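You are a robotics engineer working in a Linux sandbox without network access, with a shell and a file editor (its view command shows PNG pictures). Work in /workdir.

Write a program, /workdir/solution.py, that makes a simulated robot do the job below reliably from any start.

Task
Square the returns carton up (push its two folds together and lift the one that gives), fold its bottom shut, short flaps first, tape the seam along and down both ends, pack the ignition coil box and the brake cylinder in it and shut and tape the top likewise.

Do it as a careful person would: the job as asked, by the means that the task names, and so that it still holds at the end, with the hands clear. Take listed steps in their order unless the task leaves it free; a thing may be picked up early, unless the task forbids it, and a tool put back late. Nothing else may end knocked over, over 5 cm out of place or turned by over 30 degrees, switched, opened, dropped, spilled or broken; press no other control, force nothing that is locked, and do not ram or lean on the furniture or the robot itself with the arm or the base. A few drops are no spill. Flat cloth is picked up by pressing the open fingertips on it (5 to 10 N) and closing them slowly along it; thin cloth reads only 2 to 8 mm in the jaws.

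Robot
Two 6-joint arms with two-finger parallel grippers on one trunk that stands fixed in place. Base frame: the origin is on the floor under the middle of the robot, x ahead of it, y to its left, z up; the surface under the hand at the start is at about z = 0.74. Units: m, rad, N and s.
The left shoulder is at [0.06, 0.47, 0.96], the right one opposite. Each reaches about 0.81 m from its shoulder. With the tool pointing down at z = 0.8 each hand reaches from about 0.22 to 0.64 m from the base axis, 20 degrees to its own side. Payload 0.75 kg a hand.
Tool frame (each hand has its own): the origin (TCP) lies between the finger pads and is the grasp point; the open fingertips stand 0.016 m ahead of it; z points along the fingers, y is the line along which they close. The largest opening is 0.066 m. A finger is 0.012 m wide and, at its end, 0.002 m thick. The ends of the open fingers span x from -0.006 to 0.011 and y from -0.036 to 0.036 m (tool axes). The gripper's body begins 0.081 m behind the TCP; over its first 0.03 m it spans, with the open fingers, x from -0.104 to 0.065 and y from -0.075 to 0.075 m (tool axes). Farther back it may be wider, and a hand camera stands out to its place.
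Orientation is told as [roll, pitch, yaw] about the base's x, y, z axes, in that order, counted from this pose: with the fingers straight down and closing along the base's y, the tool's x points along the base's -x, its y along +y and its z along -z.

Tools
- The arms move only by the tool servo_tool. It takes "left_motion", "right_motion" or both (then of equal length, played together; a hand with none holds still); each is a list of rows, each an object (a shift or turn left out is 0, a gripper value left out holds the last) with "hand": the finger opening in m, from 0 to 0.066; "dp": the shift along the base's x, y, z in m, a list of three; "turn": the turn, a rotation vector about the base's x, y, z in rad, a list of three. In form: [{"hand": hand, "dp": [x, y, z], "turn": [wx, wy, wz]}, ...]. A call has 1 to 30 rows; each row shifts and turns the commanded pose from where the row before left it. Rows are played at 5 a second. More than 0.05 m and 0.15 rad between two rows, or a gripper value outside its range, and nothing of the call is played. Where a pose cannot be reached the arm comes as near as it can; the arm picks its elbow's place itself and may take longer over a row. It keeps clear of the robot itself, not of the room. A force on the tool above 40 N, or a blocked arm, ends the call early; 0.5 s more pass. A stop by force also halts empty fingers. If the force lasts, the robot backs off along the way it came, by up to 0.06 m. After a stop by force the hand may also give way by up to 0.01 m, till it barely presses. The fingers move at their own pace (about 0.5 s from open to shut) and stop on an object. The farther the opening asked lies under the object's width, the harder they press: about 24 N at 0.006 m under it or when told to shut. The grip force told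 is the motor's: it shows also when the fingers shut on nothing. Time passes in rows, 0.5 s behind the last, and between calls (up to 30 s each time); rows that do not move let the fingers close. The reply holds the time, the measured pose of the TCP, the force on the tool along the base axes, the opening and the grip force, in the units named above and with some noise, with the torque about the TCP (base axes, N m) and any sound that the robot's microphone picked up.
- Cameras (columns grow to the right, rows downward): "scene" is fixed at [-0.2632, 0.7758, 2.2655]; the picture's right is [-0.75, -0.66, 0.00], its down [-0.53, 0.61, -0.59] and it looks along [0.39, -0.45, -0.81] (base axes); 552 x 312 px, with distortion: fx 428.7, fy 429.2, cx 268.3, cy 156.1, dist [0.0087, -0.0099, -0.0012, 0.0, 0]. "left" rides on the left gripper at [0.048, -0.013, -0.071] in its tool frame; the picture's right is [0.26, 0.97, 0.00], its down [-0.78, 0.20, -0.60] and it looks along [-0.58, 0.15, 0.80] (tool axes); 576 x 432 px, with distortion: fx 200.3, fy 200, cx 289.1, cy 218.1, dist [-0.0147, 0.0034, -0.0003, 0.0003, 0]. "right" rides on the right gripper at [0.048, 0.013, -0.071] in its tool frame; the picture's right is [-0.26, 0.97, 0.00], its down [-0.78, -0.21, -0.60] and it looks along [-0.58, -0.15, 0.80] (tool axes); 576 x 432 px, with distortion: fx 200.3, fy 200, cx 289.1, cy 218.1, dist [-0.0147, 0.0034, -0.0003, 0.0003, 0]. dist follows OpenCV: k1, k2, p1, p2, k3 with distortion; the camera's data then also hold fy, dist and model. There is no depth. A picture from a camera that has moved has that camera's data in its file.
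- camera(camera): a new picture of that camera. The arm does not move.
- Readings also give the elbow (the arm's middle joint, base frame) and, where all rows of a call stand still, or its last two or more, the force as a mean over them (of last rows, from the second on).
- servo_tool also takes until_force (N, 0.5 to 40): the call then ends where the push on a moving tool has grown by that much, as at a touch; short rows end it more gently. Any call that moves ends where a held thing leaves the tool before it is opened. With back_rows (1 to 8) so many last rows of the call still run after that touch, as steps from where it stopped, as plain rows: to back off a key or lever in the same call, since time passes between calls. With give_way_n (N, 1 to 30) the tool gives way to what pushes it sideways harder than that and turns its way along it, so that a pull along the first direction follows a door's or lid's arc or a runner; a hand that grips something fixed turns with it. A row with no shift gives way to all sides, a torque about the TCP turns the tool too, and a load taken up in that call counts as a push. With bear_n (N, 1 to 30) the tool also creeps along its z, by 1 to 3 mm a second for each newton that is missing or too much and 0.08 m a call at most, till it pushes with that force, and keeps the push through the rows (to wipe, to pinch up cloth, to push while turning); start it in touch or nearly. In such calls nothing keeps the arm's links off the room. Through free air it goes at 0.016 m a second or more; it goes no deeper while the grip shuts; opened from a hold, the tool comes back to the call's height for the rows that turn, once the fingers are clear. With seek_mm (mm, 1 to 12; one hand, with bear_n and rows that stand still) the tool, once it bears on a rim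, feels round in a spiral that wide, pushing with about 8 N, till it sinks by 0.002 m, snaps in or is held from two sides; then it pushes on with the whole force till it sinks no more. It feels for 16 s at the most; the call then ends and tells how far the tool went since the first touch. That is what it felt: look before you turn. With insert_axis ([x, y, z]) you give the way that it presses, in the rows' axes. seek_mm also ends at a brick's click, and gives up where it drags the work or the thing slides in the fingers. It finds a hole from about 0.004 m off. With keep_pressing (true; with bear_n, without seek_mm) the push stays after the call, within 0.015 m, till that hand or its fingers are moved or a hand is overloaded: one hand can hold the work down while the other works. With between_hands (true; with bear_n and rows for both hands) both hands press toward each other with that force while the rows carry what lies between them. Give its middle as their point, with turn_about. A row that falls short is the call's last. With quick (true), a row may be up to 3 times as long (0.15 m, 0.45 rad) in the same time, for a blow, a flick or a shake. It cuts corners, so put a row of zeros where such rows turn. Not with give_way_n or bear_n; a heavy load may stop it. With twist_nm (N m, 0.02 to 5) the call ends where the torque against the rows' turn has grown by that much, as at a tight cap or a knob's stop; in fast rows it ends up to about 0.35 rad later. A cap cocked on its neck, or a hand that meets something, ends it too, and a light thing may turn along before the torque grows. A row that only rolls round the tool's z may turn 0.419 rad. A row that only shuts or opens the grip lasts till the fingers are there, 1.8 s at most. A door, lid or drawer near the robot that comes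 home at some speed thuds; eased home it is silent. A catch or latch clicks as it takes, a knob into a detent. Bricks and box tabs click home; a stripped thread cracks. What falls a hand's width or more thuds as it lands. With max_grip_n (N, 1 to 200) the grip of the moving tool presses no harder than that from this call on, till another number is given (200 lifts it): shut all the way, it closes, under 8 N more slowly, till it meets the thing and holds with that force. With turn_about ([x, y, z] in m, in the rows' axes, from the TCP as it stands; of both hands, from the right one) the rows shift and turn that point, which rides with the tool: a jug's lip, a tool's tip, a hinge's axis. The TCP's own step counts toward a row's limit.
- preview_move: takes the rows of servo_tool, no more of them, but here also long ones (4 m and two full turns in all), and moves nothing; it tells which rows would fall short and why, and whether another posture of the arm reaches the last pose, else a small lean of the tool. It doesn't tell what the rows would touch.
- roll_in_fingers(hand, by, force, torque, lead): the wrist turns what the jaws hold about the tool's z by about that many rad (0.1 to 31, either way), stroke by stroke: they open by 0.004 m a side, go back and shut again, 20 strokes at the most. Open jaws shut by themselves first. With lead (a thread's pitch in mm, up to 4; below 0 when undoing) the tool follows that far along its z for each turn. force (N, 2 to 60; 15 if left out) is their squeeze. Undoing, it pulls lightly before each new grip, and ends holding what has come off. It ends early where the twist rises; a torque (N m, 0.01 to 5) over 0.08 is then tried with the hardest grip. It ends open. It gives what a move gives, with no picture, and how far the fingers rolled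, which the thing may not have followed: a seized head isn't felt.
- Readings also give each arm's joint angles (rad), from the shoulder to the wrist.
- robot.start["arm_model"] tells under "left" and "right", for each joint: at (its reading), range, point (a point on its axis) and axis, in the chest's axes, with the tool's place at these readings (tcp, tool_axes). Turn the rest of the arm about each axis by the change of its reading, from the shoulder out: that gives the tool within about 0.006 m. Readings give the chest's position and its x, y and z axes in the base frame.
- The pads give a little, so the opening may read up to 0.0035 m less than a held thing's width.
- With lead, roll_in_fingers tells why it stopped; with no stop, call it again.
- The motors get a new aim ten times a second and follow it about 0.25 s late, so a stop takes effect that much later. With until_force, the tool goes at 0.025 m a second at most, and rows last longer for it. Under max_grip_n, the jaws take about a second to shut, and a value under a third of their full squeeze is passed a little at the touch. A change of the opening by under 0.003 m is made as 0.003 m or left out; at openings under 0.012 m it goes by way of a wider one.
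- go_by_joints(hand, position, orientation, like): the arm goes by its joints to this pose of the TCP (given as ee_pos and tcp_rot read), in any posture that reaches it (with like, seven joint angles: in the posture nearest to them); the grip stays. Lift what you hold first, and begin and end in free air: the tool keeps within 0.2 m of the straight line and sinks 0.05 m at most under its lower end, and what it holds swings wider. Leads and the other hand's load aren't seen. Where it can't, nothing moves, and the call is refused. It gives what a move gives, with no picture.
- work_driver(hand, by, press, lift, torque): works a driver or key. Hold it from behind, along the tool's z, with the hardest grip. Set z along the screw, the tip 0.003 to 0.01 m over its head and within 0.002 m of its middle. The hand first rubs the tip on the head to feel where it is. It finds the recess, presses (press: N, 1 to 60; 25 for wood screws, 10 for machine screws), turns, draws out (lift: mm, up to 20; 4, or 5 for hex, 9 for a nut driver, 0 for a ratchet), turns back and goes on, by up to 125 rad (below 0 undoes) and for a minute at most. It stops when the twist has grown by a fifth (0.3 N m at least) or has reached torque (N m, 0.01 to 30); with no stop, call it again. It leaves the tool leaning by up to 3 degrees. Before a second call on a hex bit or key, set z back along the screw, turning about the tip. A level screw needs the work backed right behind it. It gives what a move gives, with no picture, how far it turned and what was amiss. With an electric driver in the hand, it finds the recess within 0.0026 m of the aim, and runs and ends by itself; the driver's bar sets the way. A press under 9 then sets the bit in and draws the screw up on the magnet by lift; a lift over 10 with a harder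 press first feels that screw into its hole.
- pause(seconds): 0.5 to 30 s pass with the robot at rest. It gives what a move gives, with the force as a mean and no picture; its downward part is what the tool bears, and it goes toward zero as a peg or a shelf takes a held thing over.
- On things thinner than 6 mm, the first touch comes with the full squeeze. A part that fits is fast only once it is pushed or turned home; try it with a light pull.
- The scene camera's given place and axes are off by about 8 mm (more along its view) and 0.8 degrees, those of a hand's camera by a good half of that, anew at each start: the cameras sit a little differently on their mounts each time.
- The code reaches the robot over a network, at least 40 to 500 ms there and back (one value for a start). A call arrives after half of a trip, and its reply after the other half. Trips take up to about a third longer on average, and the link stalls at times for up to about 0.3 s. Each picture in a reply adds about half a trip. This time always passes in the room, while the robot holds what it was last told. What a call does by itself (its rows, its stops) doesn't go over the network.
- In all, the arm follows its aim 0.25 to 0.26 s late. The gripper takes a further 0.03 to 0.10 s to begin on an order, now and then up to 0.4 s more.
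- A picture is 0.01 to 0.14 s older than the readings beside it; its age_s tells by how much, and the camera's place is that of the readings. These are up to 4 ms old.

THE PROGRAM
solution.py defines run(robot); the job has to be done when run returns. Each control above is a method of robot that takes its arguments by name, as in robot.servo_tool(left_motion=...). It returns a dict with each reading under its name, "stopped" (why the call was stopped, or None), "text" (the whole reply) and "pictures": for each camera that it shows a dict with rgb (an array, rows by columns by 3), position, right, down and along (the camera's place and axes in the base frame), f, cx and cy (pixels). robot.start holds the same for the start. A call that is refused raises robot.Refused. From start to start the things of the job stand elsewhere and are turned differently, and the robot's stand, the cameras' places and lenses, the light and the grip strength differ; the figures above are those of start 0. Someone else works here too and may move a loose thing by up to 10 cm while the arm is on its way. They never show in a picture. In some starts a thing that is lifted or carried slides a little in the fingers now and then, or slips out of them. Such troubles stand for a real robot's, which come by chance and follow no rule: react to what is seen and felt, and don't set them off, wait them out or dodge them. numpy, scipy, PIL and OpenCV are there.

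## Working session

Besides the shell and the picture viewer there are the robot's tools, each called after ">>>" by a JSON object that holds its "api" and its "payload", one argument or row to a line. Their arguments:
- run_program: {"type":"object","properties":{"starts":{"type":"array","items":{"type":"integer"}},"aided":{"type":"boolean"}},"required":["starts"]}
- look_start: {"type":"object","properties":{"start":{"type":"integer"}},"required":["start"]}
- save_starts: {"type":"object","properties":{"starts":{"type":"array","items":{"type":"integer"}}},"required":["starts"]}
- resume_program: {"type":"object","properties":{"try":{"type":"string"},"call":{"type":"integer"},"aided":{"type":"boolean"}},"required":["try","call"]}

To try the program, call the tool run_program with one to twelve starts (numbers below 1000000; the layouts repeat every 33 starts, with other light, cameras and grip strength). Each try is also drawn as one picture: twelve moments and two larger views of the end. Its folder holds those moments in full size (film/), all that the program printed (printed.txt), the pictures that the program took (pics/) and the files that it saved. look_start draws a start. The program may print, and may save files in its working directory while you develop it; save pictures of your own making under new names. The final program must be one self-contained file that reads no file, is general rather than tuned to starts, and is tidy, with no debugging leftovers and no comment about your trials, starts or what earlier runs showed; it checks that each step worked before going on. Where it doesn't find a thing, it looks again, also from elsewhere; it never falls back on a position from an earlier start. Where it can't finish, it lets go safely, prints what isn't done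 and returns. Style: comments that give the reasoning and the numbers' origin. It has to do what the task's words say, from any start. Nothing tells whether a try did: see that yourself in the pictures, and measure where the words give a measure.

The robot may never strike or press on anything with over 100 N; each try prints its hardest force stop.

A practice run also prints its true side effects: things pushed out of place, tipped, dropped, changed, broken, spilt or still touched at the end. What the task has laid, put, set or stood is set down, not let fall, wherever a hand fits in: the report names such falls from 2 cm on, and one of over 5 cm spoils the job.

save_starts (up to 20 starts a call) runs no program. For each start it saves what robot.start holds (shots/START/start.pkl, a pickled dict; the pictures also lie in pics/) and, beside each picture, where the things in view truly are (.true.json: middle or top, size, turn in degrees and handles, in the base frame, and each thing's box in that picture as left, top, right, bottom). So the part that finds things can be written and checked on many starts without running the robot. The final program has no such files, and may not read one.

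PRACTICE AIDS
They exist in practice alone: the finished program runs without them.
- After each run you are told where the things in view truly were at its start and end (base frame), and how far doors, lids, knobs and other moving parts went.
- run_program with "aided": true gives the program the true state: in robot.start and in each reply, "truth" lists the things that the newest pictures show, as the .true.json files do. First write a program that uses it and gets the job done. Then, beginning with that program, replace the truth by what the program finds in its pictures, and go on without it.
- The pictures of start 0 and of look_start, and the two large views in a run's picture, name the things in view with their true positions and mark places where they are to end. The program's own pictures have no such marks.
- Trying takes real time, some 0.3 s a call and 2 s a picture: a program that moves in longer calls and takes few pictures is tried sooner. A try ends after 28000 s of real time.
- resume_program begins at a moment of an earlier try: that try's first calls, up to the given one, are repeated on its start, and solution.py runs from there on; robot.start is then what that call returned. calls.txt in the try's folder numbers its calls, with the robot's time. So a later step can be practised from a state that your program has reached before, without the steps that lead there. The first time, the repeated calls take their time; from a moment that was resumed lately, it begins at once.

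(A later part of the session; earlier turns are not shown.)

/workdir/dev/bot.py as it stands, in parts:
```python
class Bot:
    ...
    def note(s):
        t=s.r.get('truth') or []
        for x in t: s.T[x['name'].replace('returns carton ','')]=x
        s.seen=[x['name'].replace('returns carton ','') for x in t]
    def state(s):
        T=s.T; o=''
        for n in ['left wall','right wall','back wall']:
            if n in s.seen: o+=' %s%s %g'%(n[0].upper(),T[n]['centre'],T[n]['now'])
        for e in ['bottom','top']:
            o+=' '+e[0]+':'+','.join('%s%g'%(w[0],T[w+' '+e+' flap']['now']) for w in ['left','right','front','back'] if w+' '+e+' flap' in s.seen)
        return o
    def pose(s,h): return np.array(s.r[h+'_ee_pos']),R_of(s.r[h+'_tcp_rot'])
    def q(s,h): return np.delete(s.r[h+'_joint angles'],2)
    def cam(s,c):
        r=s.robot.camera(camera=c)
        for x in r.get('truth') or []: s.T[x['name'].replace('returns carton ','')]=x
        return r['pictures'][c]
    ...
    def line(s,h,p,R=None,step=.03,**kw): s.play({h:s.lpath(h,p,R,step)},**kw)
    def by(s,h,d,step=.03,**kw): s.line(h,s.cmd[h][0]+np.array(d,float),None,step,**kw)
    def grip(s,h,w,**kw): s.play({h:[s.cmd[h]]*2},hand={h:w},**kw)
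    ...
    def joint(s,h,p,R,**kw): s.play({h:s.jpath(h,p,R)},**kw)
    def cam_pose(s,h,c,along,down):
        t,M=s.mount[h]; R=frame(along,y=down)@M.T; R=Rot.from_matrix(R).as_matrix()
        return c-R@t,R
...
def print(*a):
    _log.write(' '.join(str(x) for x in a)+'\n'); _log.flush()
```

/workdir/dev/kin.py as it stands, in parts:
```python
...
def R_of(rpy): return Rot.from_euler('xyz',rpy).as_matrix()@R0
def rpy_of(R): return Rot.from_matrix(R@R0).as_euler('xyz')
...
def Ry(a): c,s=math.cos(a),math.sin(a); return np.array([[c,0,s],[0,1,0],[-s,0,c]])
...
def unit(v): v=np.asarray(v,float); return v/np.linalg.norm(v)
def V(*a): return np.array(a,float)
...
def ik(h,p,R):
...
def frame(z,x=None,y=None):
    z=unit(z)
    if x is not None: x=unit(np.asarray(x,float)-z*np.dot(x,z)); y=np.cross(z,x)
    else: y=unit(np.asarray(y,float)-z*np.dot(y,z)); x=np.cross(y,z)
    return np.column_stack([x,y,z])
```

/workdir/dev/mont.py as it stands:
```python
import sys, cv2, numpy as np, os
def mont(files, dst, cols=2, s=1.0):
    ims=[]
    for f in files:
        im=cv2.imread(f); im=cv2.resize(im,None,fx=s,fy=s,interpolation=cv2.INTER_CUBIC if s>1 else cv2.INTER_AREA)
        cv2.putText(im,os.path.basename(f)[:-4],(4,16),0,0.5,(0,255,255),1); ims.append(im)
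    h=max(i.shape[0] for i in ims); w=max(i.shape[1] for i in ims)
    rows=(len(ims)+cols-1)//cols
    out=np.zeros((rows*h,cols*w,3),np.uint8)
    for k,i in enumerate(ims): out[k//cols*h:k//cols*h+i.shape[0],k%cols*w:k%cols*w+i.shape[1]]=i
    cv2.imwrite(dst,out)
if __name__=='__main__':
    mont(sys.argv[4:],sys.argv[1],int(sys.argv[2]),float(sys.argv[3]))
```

```bash
cd /workdir; d=$(ls -d runs/* | tail -1); cut -c1-100 $d/log.txt
```

```text
t4 l [0.354 0.087 0.786] e[2 1 4] F[ 1 -1  2] w0.050 r [ 0.35  -0.374  0.796] e[-2  1  4] F[ 6 -1 -5
STOP stopped in row 11 (left hand): the force on the tool changed by as much as was asked; the comma
t7 l [0.35  0.089 0.751] e[0 0 0] F[ 1 -1  0] w0.050 L[0.352, -0.03, 0.749] 2 B[0.352, -0.235, 0.752
t8 l [0.35  0.089 0.751] e[ 0  0 -3] F[ 1 -2 -2] w0.050 L[0.352, -0.03, 0.749] 2 B[0.352, -0.235, 0.
STOP stopped in row 11 (right hand): the force on the tool changed by as much as was asked; the comm
t10 r [ 0.347 -0.374  0.765] e[0 0 0] F[-1  0  3] w0.029 L[0.352, -0.03, 0.749] 2 B[0.352, -0.235, 0
t11 r [ 0.347 -0.374  0.765] e[ 0  0 -3] F[ 0  1 -3] w0.030 L[0.352, -0.03, 0.749] 2 B[0.352, -0.235
t13 l [0.349 0.073 0.753] e[-2  2 -1] F[-4  4  4] w0.050 L[0.352, -0.03, 0.749] 2 B[0.352, -0.235, 0
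t14 r [ 0.348 -0.356  0.765] e[ 2 -1 -3] F[ 3 -1 -5] w0.030 L[0.352, -0.03, 0.749] 2 B[0.352, -0.235
t15 r [ 0.349 -0.353  0.765] e[ 2 -1 -3] F[ 6 -2 -5] w0.030 L[0.352, -0.03, 0.749] 2 B[0.352, -0.235
t16 r [ 0.349 -0.349  0.765] e[ 2 -1 -3] F[ 5 -1 -6] w0.030 L[0.352, -0.03, 0.749] 2 B[0.352, -0.235
t17 r [ 0.349 -0.347  0.765] e[ 2 -1 -3] F[ 5 -2 -5] w0.030 L[0.352, -0.029, 0.749] 2 B[0.352, -0.23
t17 r [ 0.349 -0.344  0.765] e[ 2 -1 -3] F[ 4 -1 -6] w0.030 L[0.352, -0.026, 0.749] 2 B[0.352, -0.23
t18 r [ 0.349 -0.341  0.765] e[ 3 -2 -3] F[ 4 -1 -5] w0.030 L[0.352, -0.023, 0.749] 2 B[0.352, -0.22
t19 r [ 0.354 -0.34   0.787] e[ 2 -2 -4] F[ 6 -1 -6] w0.030 L[0.353, -0.023, 0.753] 2 R[0.356, -0.26
t20 r [ 0.357 -0.338  0.796] e[ 5 -5 -5] F[ 5 -2 -7] w0.030 L[0.354, -0.022, 0.756] 2 R[0.358, -0.26
t21 r [ 0.357 -0.333  0.807] e[ 5 -3 -4] F[ 5 -2 -6] w0.030 L[0.354, -0.022, 0.758] 2 R[0.359, -0.26
t22 r [ 0.357 -0.329  0.817] e[ 5 -3 -3] F[ 5  0 -5] w0.030 L[0.354, -0.022, 0.761] 2 R[0.359, -0.26
t24 r [ 0.354 -0.319  0.839] e[ 2 -4 -5] F[ 3  0 -5] w0.030 L[0.354, -0.021, 0.767] 2 R[0.358, -0.25
t25 r [ 0.352 -0.304  0.86 ] e[ 0 -4 -6] F[ 0  0 -6] w0.030 L[0.354, -0.019, 0.772] 2 R[0.357, -0.25
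t26 r [ 0.351 -0.284  0.878] e[-1 -3 -7] F[-1 -2 -6] w0.030 L[0.354, -0.017, 0.778] 2 R[0.357, -0.24
t28 r [ 0.35  -0.262  0.891] e[-3 -3 -9] F[ 1 -2 -5] w0.030 L[0.354, -0.015, 0.783] 2 R[0.357, -0.23
t29 r [ 0.353 -0.241  0.903] e[ 1 -6 -9] F[-2 -4 -4] w0.030 L[0.356, -0.012, 0.787] 2 R[0.361, -0.22
t31 r [ 0.365 -0.233  0.912] e[ 13 -23  -6] F[ -2 -16   4] w0.031 L[0.361, -0.007, 0.789] 2 R[0.369,
t32 r [ 0.382 -0.222  0.923] e[ 30 -38   3] F[ -6 -28  14] w0.032 L[0.369, 0.0, 0.79] 2.1 R[0.381, -
t34 l [0.352 0.218 0.829] e[ 1 -3 -5] F[ 6 -2 -5] w0.050 L[0.361, 0.037, 0.79] 2 R[0.362, -0.173, 0.
t35 r [ 0.352 -0.16   0.917] e[ 0 -4 -4] F[-6 -4  0] w0.030 L[0.363, 0.065, 0.791] 2 R[0.362, -0.144
t37 r [ 0.355 -0.13   0.915] e[ 3 -3  0] F[-1 -3  2] w0.032 L[0.368, 0.098, 0.791] 2 R[0.364, -0.111
t39 r [ 0.359 -0.101  0.914] e[ 7 -1 10] F[-5 -8  9] w0.036 L[0.374, 0.128, 0.791] 2 R[0.367, -0.08,
t40 r [ 0.367 -0.076  0.906] e[15 -1 16] F[ -5 -10  12] w0.045 L[0.382, 0.158, 0.789] 2 R[0.374, -0.
t42 r [ 0.368 -0.056  0.887] e[16 -2 16] F[ -4 -12  11] w0.056 L[0.385, 0.19, 0.784] 2 R[0.375, -0.0
t43 r [ 0.368 -0.035  0.87 ] e[16  1 22] F[ -4 -12  14] w0.065 L[0.385, 0.221, 0.779] 2 R[0.374, -0.
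t48 r [ 0.353 -0.063  0.982] e[ 1  3 -6] F[ 0  1 -2] w0.035 L[0.359, 0.152, 0.803] 2 B[0.358, 0.0, 0
 L[0.359, 0.151, 0.803] 2 B[0.358, 0.0, 0.942] 178 b:l0,f-0,b0 t:l0,f-0,b0
```

```bash
cd /workdir
cat > dev/t5.py <<'E'
TIP=.016
def run(robot):
    b=Bot(robot); w=.03
    def RR(e): return frame(V(0,np.cos(e),-np.sin(e)),x=V(-1,0,0))
    def tcpR(T1,e): return T1+w/2*V(0,np.sin(e),np.cos(e))-RR(e)[:,2]*TIP
    e0=np.radians(45)
    B=V(.363,-.184,.744)
    def at(a):
        f=np.radians(a); e=max(e0,f/2); d1=w/(2*np.sin(f/2))+.002 if a>=90 else np.interp(a,[0,15,90],[.01,.02,w*.707+.002])
        T1=B+(.172-d1)*V(0,-np.cos(f),np.sin(f))+.004*V(0,-np.sin(f),-np.cos(f))*min(1,a/30)
        return tcpR(T1,e),RR(e)
    p,R=at(26)
    b.line(Rr,p+V(0,-.04,.1),hand={Rr:w}); b.joint(Rr,p+V(0,-.04,0),R)
    for a in [26,40,50,60,70,80,90,100,110,120,130,140,150]:
        b.line(Rr,*at(a),step=.008)
        if a==90: b.cam('scene'); b.by(L,(0,.10,.2))
    b.cam('scene'); b.cam(Rr)
    for a in [140,130,120,110,100]: b.line(Rr,at(a)[0]+V(0,-.002,.006),at(a)[1],step=.008)
    b.by(Rr,(0,-.03,0.06),step=.008)
    b.r=robot.pause(seconds=5); b.note(); print(b.state())
    b.r=robot.pause(seconds=25); b.note(); print(b.state())
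    b.cam('scene')
E
cat dev/kin.py dev/bot.py dev/t5.py > solution.py
```

```text
(no output)
```

>>> {"api": "resume_program", "payload": {
  "try": "008_start0",
  "call": 33,
  "aided": true
}}

```text
start 0: the program ran to its end; ended at 107 s after 28 calls; force stops 0; side effects: none; picture: runs/010_start0/film.png
truly, at the start (base frame, m): returns carton middle [0.352, -0.065, 0.742], turned -90.0 degrees; ignition coil box middle [0.461, 0.373, 0.767], turned -166.0 degrees; returns carton inside top [0.307, -0.065, 0.828], turned -90.0 degrees; brake cylinder middle [0.409, 0.245, 0.763], turned 80.0 degrees; returns carton left wall middle [0.352, -0.03, 0.749], turned to 2.0 degrees (shut 90.0, open 0.0); returns carton left bottom flap middle [0.262, -0.03, 0.749], turned to 0.0 degrees (shut 90.0, open 0.0); returns carton front bottom flap middle [0.258, -0.065, 0.742], turned to 0.0 degrees (shut 90.0, open 0.0); returns carton left top flap middle [0.442, -0.03, 0.749], turned to 0.0 degrees (shut 90.0, open 0.0); returns carton front top flap middle [0.446, -0.065, 0.742], turned to 0.0 degrees (shut 90.0, open 0.0); returns carton back wall middle [0.352, -0.235, 0.752], turned to 178.0 degrees (shut 90.0, open 0.0); returns carton back bottom flap middle [0.258, -0.235, 0.752], turned to 0.0 degrees (shut 90.0, open 0.0); returns carton back top flap middle [0.446, -0.235, 0.752], turned to 0.0 degrees (shut 90.0, open 0.0); carton leaflet middle [0.682, -0.15, 0.873], turned -90.0 degrees
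truly, at the end (base frame, m): returns carton middle [0.358, 0.03, 0.742], turned -89.0 degrees; ignition coil box middle [0.461, 0.373, 0.767], turned -166.0 degrees; returns carton inside top [0.314, 0.029, 0.828], turned -89.0 degrees; brake cylinder middle [0.409, 0.245, 0.763], turned 80.0 degrees; returns carton back wall middle [0.361, -0.122, 0.822], turned to 153.3 degrees (shut 90.0, open 0.0); returns carton left wall middle [0.357, 0.075, 0.784], turned to 26.7 degrees (shut 90.0, open 0.0); returns carton back top flap middle [0.455, -0.121, 0.822], turned to 0.0 degrees (shut 90.0, open 0.0); returns carton back bottom flap middle [0.267, -0.124, 0.822], turned to 0.0 degrees (shut 90.0, open 0.0); returns carton right wall middle [0.361, -0.167, 0.78], turned to 26.7 degrees (shut 90.0, open 0.0); returns carton left bottom flap middle [0.268, 0.073, 0.784], turned to -0.0 degrees (shut 90.0, open 0.0); returns carton left top flap middle [0.447, 0.076, 0.784], turned to 0.0 degrees (shut 90.0, open 0.0); returns carton right top flap middle [0.451, -0.166, 0.78], turned to -0.0 degrees (shut 90.0, open 0.0); returns carton right bottom flap middle [0.272, -0.169, 0.78], turned to -0.0 degrees (shut 90.0, open 0.0); returns carton front bottom flap middle [0.264, 0.028, 0.742], turned to 0.0 degrees (shut 90.0, open 0.0); returns carton front top flap middle [0.452, 0.031, 0.742], turned to 0.0 degrees (shut 90.0, open 0.0); carton leaflet middle [0.682, -0.15, 0.873], turned -90.0 degrees
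truly, parts that move: returns carton left wall turns from 90 (shut) to 0 (open) degrees: 2 at the start, 2 to 92.9 on the way, 26.7 at the end; returns carton left bottom flap turns from 90 (shut) to 0 (open) degrees: 0 at the start, 0 to 0 on the way, -0 at the end; returns carton front bottom flap turns from 90 (shut) to 0 (open) degrees: 0 at the start, 0 to 0 on the way, 0 at the end; returns carton left top flap turns from 90 (shut) to 0 (open) degrees: 0 at the start, 0 to 0 on the way, 0 at the end; returns carton front top flap turns from 90 (shut) to 0 (open) degrees: 0 at the start, 0 to 0 on the way, 0 at the end; returns carton back wall turns from 90 (shut) to 0 (open) degrees: 178 at the start, 87.1 to 178 on the way, 153.3 at the end; returns carton back bottom flap turns from 90 (shut) to 0 (open) degrees: 0 at the start, 0 to 0 on the way, 0 at the end; returns carton back top flap turns from 90 (shut) to 0 (open) degrees: 0 at the start, 0 to 0 on the way, 0 at the end
```

```bash
cd /workdir; d=$(ls -d runs/* | tail -1); cut -c1-120 $d/log.txt
```

```text
t42 r [ 0.364 -0.363  0.935] e[ 1 -1  6] F[-1  1  2] w0.030 L[0.363, -0.02, 0.783] 26.4 B[0.364, -0.217, 0.821] 153.6 b:
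t44 r [ 0.364 -0.363  0.836] e[1 0 6] F[2 0 3] w0.030 L[0.363, -0.02, 0.783] 26.4 B[0.364, -0.217, 0.821] 153.6 b:l0,r-0
t46 r [ 0.364 -0.325  0.834] e[ 1 -3  4] F[ 2 -1  2] w0.030 L[0.363, -0.016, 0.785] 27.7 B[0.364, -0.212, 0.825] 152.3 b
t48 r [ 0.36  -0.306  0.856] e[-4 -3 -4] F[ 0  0 -6] w0.030 L[0.362, -0.008, 0.798] 38.5 B[0.362, -0.196, 0.851] 141.5 b
t49 r [ 0.36  -0.288  0.874] e[-3 -3 -5] F[-1 -1 -6] w0.030 L[0.362, 0.001, 0.808] 48.3 B[0.362, -0.177, 0.873] 131.7 b:
t51 r [ 0.36  -0.268  0.889] e[-3 -4 -5] F[ 1 -1 -5] w0.030 L[0.362, 0.012, 0.817] 58.4 B[0.362, -0.154, 0.89] 121.6 b:l
t52 r [ 0.359 -0.245  0.901] e[-4 -5 -4] F[ 2 -2 -4] w0.031 L[0.363, 0.025, 0.823] 68.2 B[0.362, -0.128, 0.903] 111.8 b:
t53 r [ 0.361 -0.22   0.909] e[-2 -6 -3] F[-1 -3 -1] w0.031 L[0.363, 0.039, 0.827] 78.3 B[0.363, -0.1, 0.912] 101.7 b:l0
t55 r [ 0.361 -0.194  0.915] e[-2 -5  0] F[-5 -5  2] w0.030 L[0.362, 0.054, 0.829] 88.5 B[0.363, -0.069, 0.917] 91.5 b:l
t57 l [0.348 0.168 0.946] e[-2 -2 -8] F[ 0  1 -5] w0.050 L[0.357, 0.094, 0.819] 57.7 B[0.36, -0.069, 0.9] 122.3 b:l0,r-0
t58 r [ 0.36  -0.163  0.916] e[-3 -3  1] F[-6 -3  1] w0.030 L[0.357, 0.075, 0.785] 27.8 B[0.361, -0.121, 0.825] 152.2 b:
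t60 r [ 0.361 -0.137  0.91 ] e[-2 -4  0] F[-5 -4  1] w0.030 L[0.357, 0.075, 0.785] 27.8 B[0.361, -0.121, 0.825] 152.2 b:
t61 r [ 0.361 -0.11   0.9  ] e[-2 -3  0] F[-6 -5  1] w0.030 L[0.357, 0.075, 0.785] 27.8 B[0.361, -0.121, 0.825] 152.2 b:
t63 r [ 0.361 -0.086  0.885] e[-2 -4  0] F[-6 -6  0] w0.030 L[0.357, 0.075, 0.785] 27.8 B[0.361, -0.121, 0.825] 152.2 b:
t64 r [ 0.362 -0.064  0.865] e[-1 -4 -1] F[-6 -7  0] w0.030 L[0.357, 0.075, 0.785] 27.8 B[0.361, -0.121, 0.825] 152.2 b:
t66 r [ 0.363 -0.046  0.843] e[ 0 -4 -1] F[-5 -7  1] w0.030 L[0.357, 0.075, 0.785] 27.8 B[0.361, -0.121, 0.825] 152.2 b:
t67 r [ 0.362 -0.065  0.86 ] e[ -1  -3 -12] F[ 8  8 -2] w0.030 L[0.357, 0.075, 0.784] 26.7 B[0.361, -0.122, 0.822] 153.3
t69 r [ 0.362 -0.085  0.882] e[-1 -1 -9] F[ 7  8 -3] w0.030 L[0.357, 0.075, 0.784] 26.7 B[0.361, -0.122, 0.822] 153.3 b:
t70 r [ 0.362 -0.109  0.898] e[-1 -1 -8] F[ 7  5 -1] w0.030 L[0.357, 0.075, 0.784] 26.7 B[0.361, -0.122, 0.822] 153.3 b:
t72 r [ 0.364 -0.135  0.909] e[ 1 -1 -6] F[ 6  6 -3] w0.030 L[0.357, 0.075, 0.784] 26.7 B[0.361, -0.122, 0.822] 153.3 b:
t73 r [ 0.366 -0.163  0.916] e[ 3  0 -5] F[ 7  4 -2] w0.030 L[0.357, 0.075, 0.784] 26.7 B[0.361, -0.122, 0.822] 153.3 b:
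t75 r [ 0.361 -0.194  0.972] e[-2 -1 -9] F[-1  2 -5] w0.030 L[0.357, 0.075, 0.784] 26.7 B[0.361, -0.122, 0.822] 153.3 b:
 L[0.357, 0.075, 0.784] 26.7 B[0.361, -0.122, 0.822] 153.3 b:l-0,r-0,f0,b0 t:l0,f0,b0
 L[0.357, 0.075, 0.784] 26.7 B[0.361, -0.122, 0.822] 153.3 b:l-0,r-0,f0,b0 t:l0,f0,b0
```

```bash
cd /workdir; sed -i 's/T1=B+(.172-d1)/T1=B+(.172-np.interp(a,[70,90],[0,.007])-d1)/; s/for a in \[26,40,50,60,70,80,90,100,/for a in [26,40,50,60,70,80,90,97,105,/; s/if a==90: b.cam/if a==97: b.cam/; s/at(a)\[0\]+V(0,-.002,.006)/at(a)[0]+V(0,-.002,.012)/' dev/t5.py; cat dev/kin.py dev/bot.py dev/t5.py > solution.py
```

```text
(no output)
```

>>> {"api": "resume_program", "payload": {
  "try": "008_start0",
  "call": 33,
  "aided": true
}}

```text
start 0: the program ran to its end; ended at 108 s after 29 calls; force stops 0; side effects: none; picture: runs/011_start0/film.png
truly, at the start (base frame, m): returns carton middle [0.352, -0.065, 0.742], turned -90.0 degrees; ignition coil box middle [0.461, 0.373, 0.767], turned -166.0 degrees; returns carton inside top [0.307, -0.065, 0.828], turned -90.0 degrees; brake cylinder middle [0.409, 0.245, 0.763], turned 80.0 degrees; returns carton left wall middle [0.352, -0.03, 0.749], turned to 2.0 degrees (shut 90.0, open 0.0); returns carton left bottom flap middle [0.262, -0.03, 0.749], turned to 0.0 degrees (shut 90.0, open 0.0); returns carton front bottom flap middle [0.258, -0.065, 0.742], turned to 0.0 degrees (shut 90.0, open 0.0); returns carton left top flap middle [0.442, -0.03, 0.749], turned to 0.0 degrees (shut 90.0, open 0.0); returns carton front top flap middle [0.446, -0.065, 0.742], turned to 0.0 degrees (shut 90.0, open 0.0); returns carton back wall middle [0.352, -0.235, 0.752], turned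 to 178.0 degrees (shut 90.0, open 0.0); returns carton back bottom flap middle [0.258, -0.235, 0.752], turned to 0.0 degrees (shut 90.0, open 0.0); returns carton back top flap middle [0.446, -0.235, 0.752], turned to 0.0 degrees (shut 90.0, open 0.0); carton leaflet middle [0.682, -0.15, 0.873], turned -90.0 degrees
truly, at the end (base frame, m): returns carton middle [0.359, -0.058, 0.742], turned -90.0 degrees; ignition coil box middle [0.461, 0.373, 0.767], turned -166.0 degrees; brake cylinder middle [0.409, 0.245, 0.763], turned 80.0 degrees; returns carton back wall middle [0.359, -0.063, 0.915], turned to 91.8 degrees (shut 90.0, open 0.0); returns carton right wall middle [0.359, -0.183, 0.829], turned to 88.2 degrees (shut 90.0, open 0.0); returns carton left wall middle [0.358, 0.061, 0.829], turned to 88.2 degrees (shut 90.0, open 0.0); returns carton back top flap middle [0.453, -0.063, 0.915], turned to 0.0 degrees (shut 90.0, open 0.0); returns carton right top flap middle [0.449, -0.182, 0.828], turned to -0.0 degrees (shut 90.0, open 0.0); returns carton back bottom flap middle [0.265, -0.064, 0.915], turned to 0.0 degrees (shut 90.0, open 0.0); returns carton left bottom flap middle [0.268, 0.061, 0.829], turned to 0.0 degrees (shut 90.0, open 0.0); returns carton right bottom flap middle [0.269, -0.183, 0.828], turned to -0.0 degrees (shut 90.0, open 0.0); returns carton left top flap middle [0.448, 0.061, 0.829], turned to 0.0 degrees (shut 90.0, open 0.0); returns carton front top flap middle [0.453, -0.058, 0.742], turned to 0.0 degrees (shut 90.0, open 0.0); returns carton front bottom flap middle [0.265, -0.059, 0.742], turned to 0.0 degrees (shut 90.0, open 0.0); carton leaflet middle [0.682, -0.15, 0.873], turned -90.0 degrees
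truly, parts that move: returns carton left wall turns from 90 (shut) to 0 (open) degrees: 2 at the start, 2 to 135 on the way, 88.2 at the end; returns carton left bottom flap turns from 90 (shut) to 0 (open) degrees: 0 at the start, 0 to 0 on the way, 0 at the end; returns carton front bottom flap turns from 90 (shut) to 0 (open) degrees: 0 at the start, 0 to 0 on the way, 0 at the end; returns carton left top flap turns from 90 (shut) to 0 (open) degrees: 0 at the start, 0 to 0 on the way, 0 at the end; returns carton front top flap turns from 90 (shut) to 0 (open) degrees: 0 at the start, 0 to 0 on the way, 0 at the end; returns carton back wall turns from 90 (shut) to 0 (open) degrees: 178 at the start, 45 to 178 on the way, 91.8 at the end; returns carton back bottom flap turns from 90 (shut) to 0 (open) degrees: 0 at the start, 0 to 0 on the way, 0 at the end; returns carton back top flap turns from 90 (shut) to 0 (open) degrees: 0 at the start, 0 to 0 on the way, 0 at the end
```

```bash
cd /workdir; d=$(ls -d runs/* | tail -1); cut -c1-90 $d/log.txt | tail -n +8
```

```text
t53 r [ 0.362 -0.22   0.909] e[-1 -6  1] F[-4 -3  1] w0.031 L[0.363, 0.039, 0.827] 78.4 B[
t55 r [ 0.362 -0.192  0.912] e[-1 -3  4] F[-6 -5  5] w0.031 L[0.363, 0.055, 0.829] 89.4 B[
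t56 r [ 0.363 -0.174  0.912] e[ 0 -4  4] F[-5 -4  4] w0.031 L[0.362, 0.065, 0.828] 96.1 B[
t58 l [0.348 0.169 0.945] e[-2 -2 -9] F[ 0 -1 -5] w0.050 L[0.362, 0.065, 0.828] 96.3 B[0.3
STOP stopped in row 3 (right hand): the held thing left the tool; the commanded pose is no
t60 r [ 0.363 -0.153  0.909] e[0 0 0] F[0 0 1] w0.031 L[0.362, 0.076, 0.826] 104 B[0.363, 
t61 r [ 0.363 -0.138  0.906] e[ 0 -3  3] F[-5 -4  3] w0.031 L[0.362, 0.084, 0.823] 109.2 B
t63 r [ 0.364 -0.113  0.896] e[ 1 -4  3] F[-4 -4  2] w0.031 L[0.362, 0.097, 0.817] 118.9 B
t64 r [ 0.364 -0.089  0.881] e[ 1 -3  1] F[-6 -6  1] w0.030 L[0.362, 0.109, 0.808] 129.3 B
t66 r [ 0.367 -0.067  0.871] e[ 4 -1  9] F[-6 -9 10] w0.030 L[0.364, 0.124, 0.802] 135 B[0
t67 r [ 0.374 -0.047  0.872] e[11  1 31] F[-10 -16  27] w0.030 L[0.371, 0.144, 0.802] 135 
t69 r [ 0.362 -0.063  0.872] e[-1  4 -2] F[5 8 2] w0.031 L[0.359, 0.128, 0.802] 135 R[0.36
t70 r [ 0.361 -0.087  0.884] e[-2  1 -8] F[ 7  6 -1] w0.030 L[0.358, 0.116, 0.809] 128 R[0
t72 r [ 0.363 -0.111  0.899] e[ 0  0 -7] F[ 7  6 -1] w0.030 L[0.358, 0.102, 0.818] 117.3 R
t73 r [ 0.365 -0.137  0.909] e[ 2  0 -6] F[ 7  4 -2] w0.030 L[0.358, 0.088, 0.825] 106.6 R
t74 r [ 0.365 -0.164  0.916] e[ 2  0 -4] F[ 6  4 -2] w0.030 L[0.358, 0.074, 0.828] 96.8 R[
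t77 r [ 0.361 -0.194  0.972] e[-2  0 -7] F[-1  1 -5] w0.030 L[0.358, 0.061, 0.829] 88.3 R[
 L[0.358, 0.061, 0.829] 88.2 R[0.359, -0.183, 0.829] 88.2 B[0.359, -0.063, 0.915] 91.8 b:l
 L[0.358, 0.061, 0.829] 88.2 R[0.359, -0.183, 0.829] 88.2 B[0.359, -0.063, 0.915] 91.8 b:l
```

```bash
cd /workdir
cat > dev/t6.py <<'E'
TIP=.016
def gun(b):
    g=b.T['red tape gun']; print('   gun',g['centre'],g['size'],g['yaw'],g['tilt'],g.get('handles'),b.r['right_grasp_force'],b.r['right_width'],b.r['right_torque'])
def run(robot):
    b=Bot(robot)
    H=V(.472,-.642,.769); R=R_of([0,0,0])
    b.joint(Rr,H+V(.035,0,.10),R,hand={Rr:.05}); b.cam(Rr); gun(b)
    b.by(Rr,(0,0,-.07)); b.cam(Rr)
    b.by(Rr,(0,0,-.06),step=.004,until_force=7)
    b.by(Rr,(0,0,.004))
    b.grip(Rr,0); b.grip(Rr,0); gun(b); b.cam(Rr)
    for i in range(4): b.by(Rr,(0,0,.03),step=.01); gun(b)
    b.cam(Rr); b.cam('scene')
E
cat dev/kin.py dev/bot.py dev/t6.py > solution.py
```

```text
(no output)
```

>>> {"api": "run_program", "payload": {
  "starts": [0],
  "aided": true
}}

```text
start 0: the program ran to its end; ended at 18 s after 15 calls; force stops 0; side effects: returns gun is still touched; picture: runs/012_start0/film.png
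truly, at the start (base frame, m): returns carton middle [0.352, -0.065, 0.742], turned -90.0 degrees; ignition coil box middle [0.461, 0.373, 0.767], turned -166.0 degrees; returns carton inside top [0.307, -0.065, 0.828], turned -90.0 degrees; brake cylinder middle [0.409, 0.245, 0.763], turned 80.0 degrees; returns carton left wall middle [0.352, -0.03, 0.749], turned to 2.0 degrees (shut 90.0, open 0.0); returns carton left bottom flap middle [0.262, -0.03, 0.749], turned to 0.0 degrees (shut 90.0, open 0.0); returns carton front bottom flap middle [0.258, -0.065, 0.742], turned to 0.0 degrees (shut 90.0, open 0.0); returns carton left top flap middle [0.442, -0.03, 0.749], turned to 0.0 degrees (shut 90.0, open 0.0); returns carton front top flap middle [0.446, -0.065, 0.742], turned to 0.0 degrees (shut 90.0, open 0.0); returns carton back wall middle [0.352, -0.235, 0.752], turned to 178.0 degrees (shut 90.0, open 0.0); returns carton back bottom flap middle [0.258, -0.235, 0.752], turned to 0.0 degrees (shut 90.0, open 0.0); returns carton back top flap middle [0.446, -0.235, 0.752], turned to 0.0 degrees (shut 90.0, open 0.0); carton leaflet middle [0.682, -0.15, 0.873], turned -90.0 degrees
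truly, at the end (base frame, m): returns carton middle [0.352, -0.065, 0.742], turned -90.0 degrees; ignition coil box middle [0.461, 0.373, 0.767], turned -166.0 degrees; returns carton inside top [0.307, -0.065, 0.828], turned -90.0 degrees; brake cylinder middle [0.409, 0.245, 0.763], turned 80.0 degrees; red tape gun middle [0.56, -0.622, 0.841], turned 0.0 degrees; returns carton left wall middle [0.352, -0.03, 0.749], turned to 2.0 degrees (shut 90.0, open 0.0); returns carton left bottom flap middle [0.262, -0.03, 0.749], turned to 0.0 degrees (shut 90.0, open 0.0); returns carton back top flap middle [0.446, -0.235, 0.752], turned to 0.0 degrees (shut 90.0, open 0.0); returns carton left top flap middle [0.442, -0.03, 0.749], turned to 0.0 degrees (shut 90.0, open 0.0); returns carton back wall middle [0.352, -0.235, 0.752], turned to 178.0 degrees (shut 90.0, open 0.0); returns carton front bottom flap middle [0.258, -0.065, 0.742], turned to 0.0 degrees (shut 90.0, open 0.0)
truly, parts that move: returns carton left wall turns from 90 (shut) to 0 (open) degrees: 2 at the start, 2 to 2 on the way, 2 at the end; returns carton left bottom flap turns from 90 (shut) to 0 (open) degrees: 0 at the start, 0 to 0 on the way, 0 at the end; returns carton front bottom flap turns from 90 (shut) to 0 (open) degrees: 0 at the start, 0 to 0 on the way, 0 at the end; returns carton left top flap turns from 90 (shut) to 0 (open) degrees: 0 at the start, 0 to 0 on the way, 0 at the end; returns carton front top flap turns from 90 (shut) to 0 (open) degrees: 0 at the start, 0 to 0 on the way, 0 at the end; returns carton back wall turns from 90 (shut) to 0 (open) degrees: 178 at the start, 178 to 178 on the way, 178 at the end; returns carton back bottom flap turns from 90 (shut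) to 0 (open) degrees: 0 at the start, 0 to 0 on the way, 0 at the end; returns carton back top flap turns from 90 (shut) to 0 (open) degrees: 0 at the start, 0 to 0 on the way, 0 at the end
```

```bash
cd /workdir; d=$(ls -d runs/* | tail -1); cut -c1-130 $d/log.txt | sed 's/ L\[.*//'; python3 dev/mont.py view/a.png 2 1 $(ls $d/pics/*.png | tail -4)
```

```text
t4 r [ 0.506 -0.644  0.875] e[-1 -1  6] F[2 0 3] w0.050
   gun [0.565, -0.625, 0.769] [0.307, 0.125, 0.058] 0.0 0 [[0.472, -0.642, 0.769]] 0.0 0.05 [0.09, 0.2, 0.04]
t5 r [ 0.506 -0.643  0.807] e[-1 -1  8] F[ 2 -1  2] w0.050
STOP stopped in row 16 (right hand): the force on the tool changed by as much as was asked; the commanded pose now lies on the row
t9 r [ 0.505 -0.642  0.758] e[0 0 0] F[ 5 -2  3] w0.050
t10 r [ 0.503 -0.641  0.758] e[-2  1 -4] F[ 6 -2 -2] w0.050
t11 r [ 0.503 -0.639  0.758] e[-2  3 -4] F[ 7 -2  0] w0.020
t12 r [ 0.503 -0.639  0.758] e[-2  3 -4] F[ 7 -3  0] w0.020
   gun [0.565, -0.626, 0.769] [0.307, 0.125, 0.058] 0.0 0 [[0.472, -0.642, 0.769]] 24.1 0.0201 [-0.12, -0.06, 0.03]
t14 r [ 0.499 -0.637  0.778] e[ -6   5 -14] F[ 5 -2 -8] w0.020
   gun [0.563, -0.624, 0.782] [0.307, 0.125, 0.058] -1.0 6 [[0.47, -0.64, 0.792]] 23.9 0.0197 [-0.16, -0.1, -0.04]
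t15 r [ 0.496 -0.637  0.804] e[ -9   5 -17] F[ 2  0 -8] w0.020
   gun [0.561, -0.623, 0.801] [0.307, 0.125, 0.058] -1.0 14 [[0.47, -0.639, 0.823]] 23.7 0.0197 [-0.11, -0.07, -0.04]
t16 r [ 0.497 -0.638  0.836] e[ -8   5 -16] F[ 1  0 -8] w0.020
   gun [0.562, -0.623, 0.823] [0.307, 0.125, 0.058] 0.0 23 [[0.476, -0.64, 0.86]] 24.0 0.0197 [-0.15, -0.06, -0.01]
t18 r [ 0.498 -0.638  0.863] e[ -7   4 -19] F[ 1 -1 -9] w0.020
   gun [0.56, -0.622, 0.841] [0.307, 0.125, 0.058] 0.0 32 [[0.481, -0.64, 0.891]] 24.2 0.0197 [-0.13, 0.1, 0.0]
```

View /workdir/view/a.png

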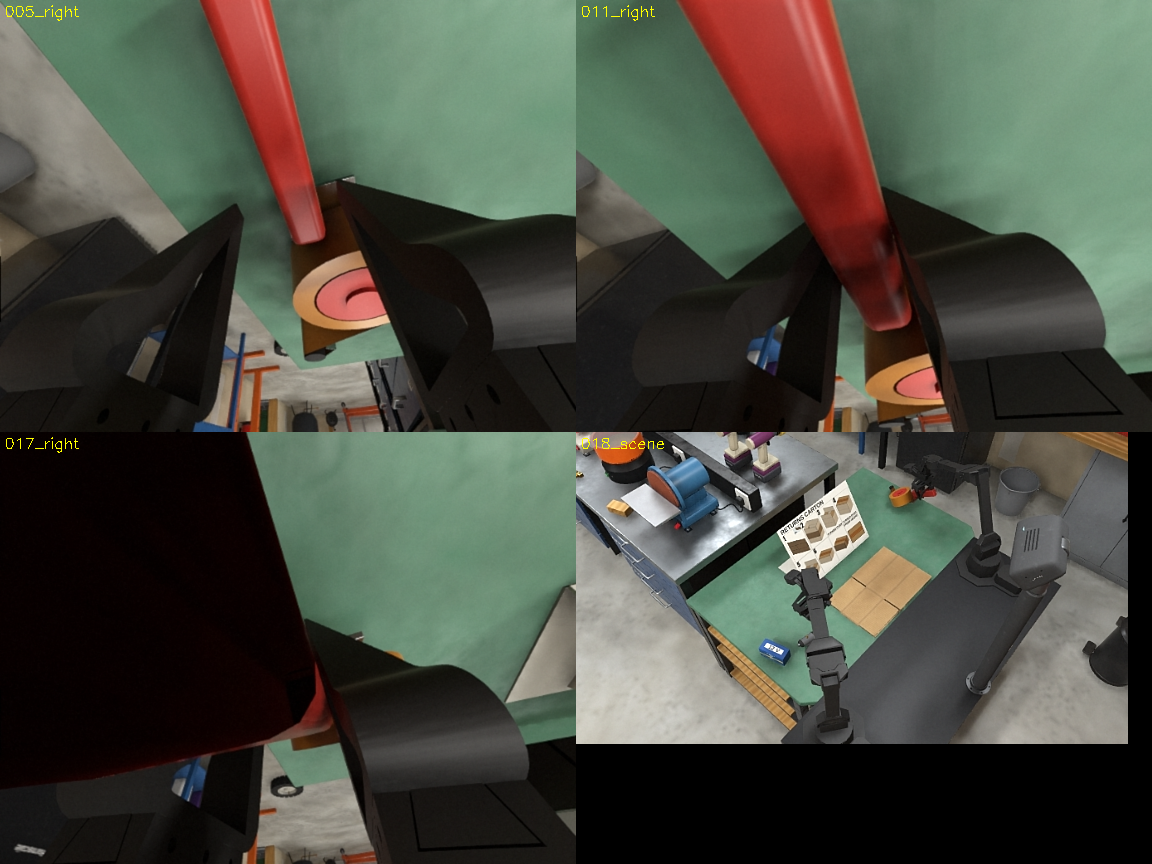

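```bash
cd /workdir
cat > dev/t6.py <<'E'
TIP=.016
def gun(b):
    g=b.T['red tape gun']; p,R=b.pose(Rr); c=np.array(g['centre']); h=np.array(g['handles'][0])
    print('   gun',g['yaw'],g['tilt'],'H',R.T@(h-p),'dir',R.T@unit(c-h),b.r['right_grasp_force'],b.r['right_width'])
def run(robot):
    b=Bot(robot); e=np.radians(29)
    H=V(.472,-.642,.769); R=frame(V(np.cos(e),0,-np.sin(e)),x=V(0,0,-1))
    tip=H+V(.03,0,-.006); p=tip-TIP*R[:,2]
    b.joint(Rr,p+V(0,0,.12),R,hand={Rr:.05}); b.cam(Rr); gun(b); print(b.q(Rr))
    b.by(Rr,(0,0,-.08)); b.cam(Rr)
    b.by(Rr,(0,0,-.045),step=.004,until_force=7)
    b.grip(Rr,0); b.grip(Rr,0); gun(b); b.cam(Rr)
    for i in range(4): b.by(Rr,(0,0,.03),step=.01); gun(b)
    b.cam(Rr)
    b.by(Rr,(-.05,0,.2),step=.02); gun(b)
    for k in range(3):
        b.line(Rr,b.cmd[Rr][0],Ry(np.radians(30))@b.cmd[Rr][1]); gun(b)
    b.cam(Rr); b.cam('scene')
E
cat dev/kin.py dev/bot.py dev/t6.py > solution.py
```

```text
(no output)
```

>>> {"api": "run_program", "payload": {
  "starts": [0],
  "aided": true
}}

```text
start 0: the program ran to its end; ended at 24 s after 19 calls; force stops 0; side effects: none; picture: runs/013_start0/film.png
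truly, at the start (base frame, m): returns carton middle [0.352, -0.065, 0.742], turned -90.0 degrees; ignition coil box middle [0.461, 0.373, 0.767], turned -166.0 degrees; returns carton inside top [0.307, -0.065, 0.828], turned -90.0 degrees; brake cylinder middle [0.409, 0.245, 0.763], turned 80.0 degrees; returns carton left wall middle [0.352, -0.03, 0.749], turned to 2.0 degrees (shut 90.0, open 0.0); returns carton left bottom flap middle [0.262, -0.03, 0.749], turned to 0.0 degrees (shut 90.0, open 0.0); returns carton front bottom flap middle [0.258, -0.065, 0.742], turned to 0.0 degrees (shut 90.0, open 0.0); returns carton left top flap middle [0.442, -0.03, 0.749], turned to 0.0 degrees (shut 90.0, open 0.0); returns carton front top flap middle [0.446, -0.065, 0.742], turned to 0.0 degrees (shut 90.0, open 0.0); returns carton back wall middle [0.352, -0.235, 0.752], turned to 178.0 degrees (shut 90.0, open 0.0); returns carton back bottom flap middle [0.258, -0.235, 0.752], turned to 0.0 degrees (shut 90.0, open 0.0); returns carton back top flap middle [0.446, -0.235, 0.752], turned to 0.0 degrees (shut 90.0, open 0.0); carton leaflet middle [0.682, -0.15, 0.873], turned -90.0 degrees
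truly, at the end (base frame, m): returns carton middle [0.352, -0.065, 0.742], turned -90.0 degrees; ignition coil box middle [0.461, 0.373, 0.767], turned -166.0 degrees; returns carton inside top [0.307, -0.065, 0.828], turned -90.0 degrees; brake cylinder middle [0.409, 0.245, 0.763], turned 80.0 degrees; red tape gun middle [0.565, -0.625, 0.769], turned 0.0 degrees; returns carton left wall middle [0.352, -0.03, 0.749], turned to 2.0 degrees (shut 90.0, open 0.0); returns carton left bottom flap middle [0.262, -0.03, 0.749], turned to 0.0 degrees (shut 90.0, open 0.0); returns carton left top flap middle [0.442, -0.03, 0.749], turned to 0.0 degrees (shut 90.0, open 0.0); returns carton front bottom flap middle [0.258, -0.065, 0.742], turned to 0.0 degrees (shut 90.0, open 0.0)
truly, parts that move: returns carton left wall turns from 90 (shut) to 0 (open) degrees: 2 at the start, 2 to 2 on the way, 2 at the end; returns carton left bottom flap turns from 90 (shut) to 0 (open) degrees: 0 at the start, 0 to 0 on the way, 0 at the end; returns carton front bottom flap turns from 90 (shut) to 0 (open) degrees: 0 at the start, 0 to 0 on the way, 0 at the end; returns carton left top flap turns from 90 (shut) to 0 (open) degrees: 0 at the start, 0 to 0 on the way, 0 at the end; returns carton front top flap turns from 90 (shut) to 0 (open) degrees: 0 at the start, 0 to 0 on the way, 0 at the end; returns carton back wall turns from 90 (shut) to 0 (open) degrees: 178 at the start, 178 to 178 on the way, 178 at the end; returns carton back bottom flap turns from 90 (shut) to 0 (open) degrees: 0 at the start, 0 to 0 on the way, 0 at the end; returns carton back top flap turns from 90 (shut) to 0 (open) degrees: 0 at the start, 0 to 0 on the way, 0 at the end
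```

```bash
cd /workdir; d=$(ls -d runs/* | tail -1); cut -c1-130 $d/log.txt | sed 's/ L\[.*//'; python3 dev/mont.py view/a.png 2 1 $(ls $d/pics/*.png | tail -4)
```

```text
t5 r [ 0.594 -0.553  0.901] e[106  89  10] F[ 9  0 -3] w0.050
   gun 0.0 0 H [ 0.173  -0.1011  0.0066] dir [-0.631   0.3134  0.7096] 0.0 0.05
[-0.152  0.346  1.909 -0.255  0.033  0.223]
t6 r [ 0.595 -0.552  0.902] e[107  90  91] F[5 0 0] w0.050
t9 r [ 0.594 -0.553  0.862] e[106  89  96] F[ 1 -1  3] w0.050
t10 r [ 0.594 -0.553  0.862] e[106  89  96] F[2 1 3] w0.000
t11 r [ 0.594 -0.553  0.862] e[106  89  96] F[1 1 3] w0.000
   gun 0.0 0 H [ 0.1424 -0.102  -0.0232] dir [-0.6137  0.3068  0.7275] 18.8 0.0
t13 r [ 0.588 -0.553  0.873] e[100  89  77] F[-1 -1 -6] w0.000
   gun 0.0 0 H [ 0.1475 -0.1017 -0.0075] dir [-0.6349  0.31    0.7077] 19.0 0.0
t14 r [ 0.588 -0.554  0.902] e[100  88  76] F[ 0  0 -6] w0.000
   gun 0.0 0 H [ 0.1695 -0.0991  0.0137] dir [-0.6391  0.3145  0.7019] 18.8 0.0
t15 r [ 0.59  -0.553  0.931] e[102  89  76] F[ 0  1 -6] w0.000
   gun 0.0 0 H [ 0.193  -0.1005  0.0307] dir [-0.6373  0.3088  0.7061] 19.3 0.0
t17 r [ 0.591 -0.554  0.962] e[103  88  76] F[ 0 -1 -6] w0.000
   gun 0.0 0 H [ 0.2163 -0.0998  0.0504] dir [-0.6369  0.3099  0.7059] 18.9 0.0
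t20 r [ 0.549 -0.554  1.164] e[111  88  78] F[ 0  0 -4] w0.000
   gun 0.0 0 H [ 0.3404 -0.0896  0.2143] dir [-0.6341  0.3069  0.7097] 18.9 0.0
t21 r [ 0.546 -0.555  1.176] e[108  87  91] F[-11   2  -9] w0.000
   gun 0.0 0 H [ 0.2038 -0.0608  0.3657] dir [-0.9073  0.283   0.3109] 18.9 0.0
t22 r [ 0.549 -0.556  1.174] e[111  86  88] F[ 6 -1  3] w0.000
   gun 0.0 0 H [ 0.1641 -0.0541  0.3842] dir [-0.9407  0.2713  0.2036] 19.3 0.0
t24 r [ 0.549 -0.556  1.169] e[111  86  83] F[ 0 -1 -1] w0.000
   gun 0.0 0 H [ 0.1565 -0.054   0.3817] dir [-0.9444  0.2708  0.1863] 19.2 0.0
```

View /workdir/view/a.png

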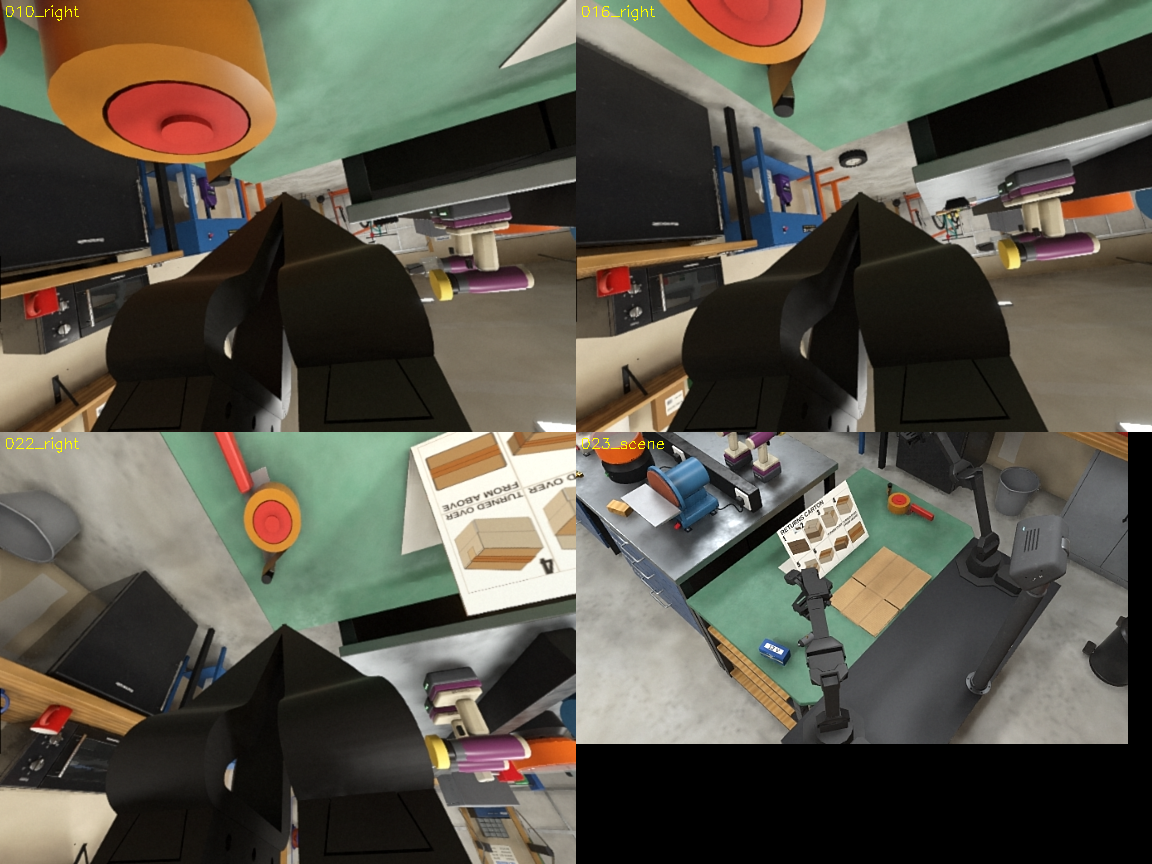

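```bash
cd /workdir
python3 - <<'E'
s=open('/workdir/dev/bot.py').read()
s=s.replace("    def cam_pose(","""    def goj(s,h,p,R,sign=None,q=None):
        qs=[x for x in ik(h,p,R) if sign is None or x[4]*sign>0]
        q=min(qs,key=lambda x:abs(x-s.q(h)).sum())
        s.r=s.robot.go_by_joints(hand=h,position=[float(x) for x in p],orientation=[float(x) for x in rpy_of(R)],like=[float(x) for x in np.insert(q,2,0)])
        s.note(); s.cmd[h]=(p,R); print('goj t%.0f'%s.r['t'],h,np.round(q,2),np.round(s.q(h),2),np.round((s.pose(h)[0]-p)*1000),s.r['stopped'],s.r['text'].split('t: ')[0][:200])
    def cam_pose(""")
open('/workdir/dev/bot.py','w').write(s)
s=open('/workdir/dev/t6.py').read()
s=s.replace("b.joint(Rr,p+V(0,0,.12),R,hand={Rr:.05});","b.grip(Rr,.05); print(ik(Rr,p,R),ik(Rr,p+V(0,0,.12),R)); b.goj(Rr,p+V(0,0,.12),R,-1);")
s=s.replace("""    b.by(Rr,(-.05,0,.2),step=.02); gun(b)
    for k in range(3):
        b.line(Rr,b.cmd[Rr][0],Ry(np.radians(30))@b.cmd[Rr][1]); gun(b)
""","""    b.by(Rr,(-.05,0,.1),step=.02); gun(b); print(b.q(Rr))
    b.line(Rr,b.cmd[Rr][0]+V(0,0,.06),Ry(np.radians(30))@b.cmd[Rr][1]); gun(b); print(b.q(Rr))
    b.line(Rr,b.cmd[Rr][0],Ry(np.radians(31))@b.cmd[Rr][1]); gun(b); print(b.q(Rr))
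""")
open('/workdir/dev/t6.py','w').write(s)
E
cat dev/kin.py dev/bot.py dev/t6.py > solution.py
```

```text
(no output)
```

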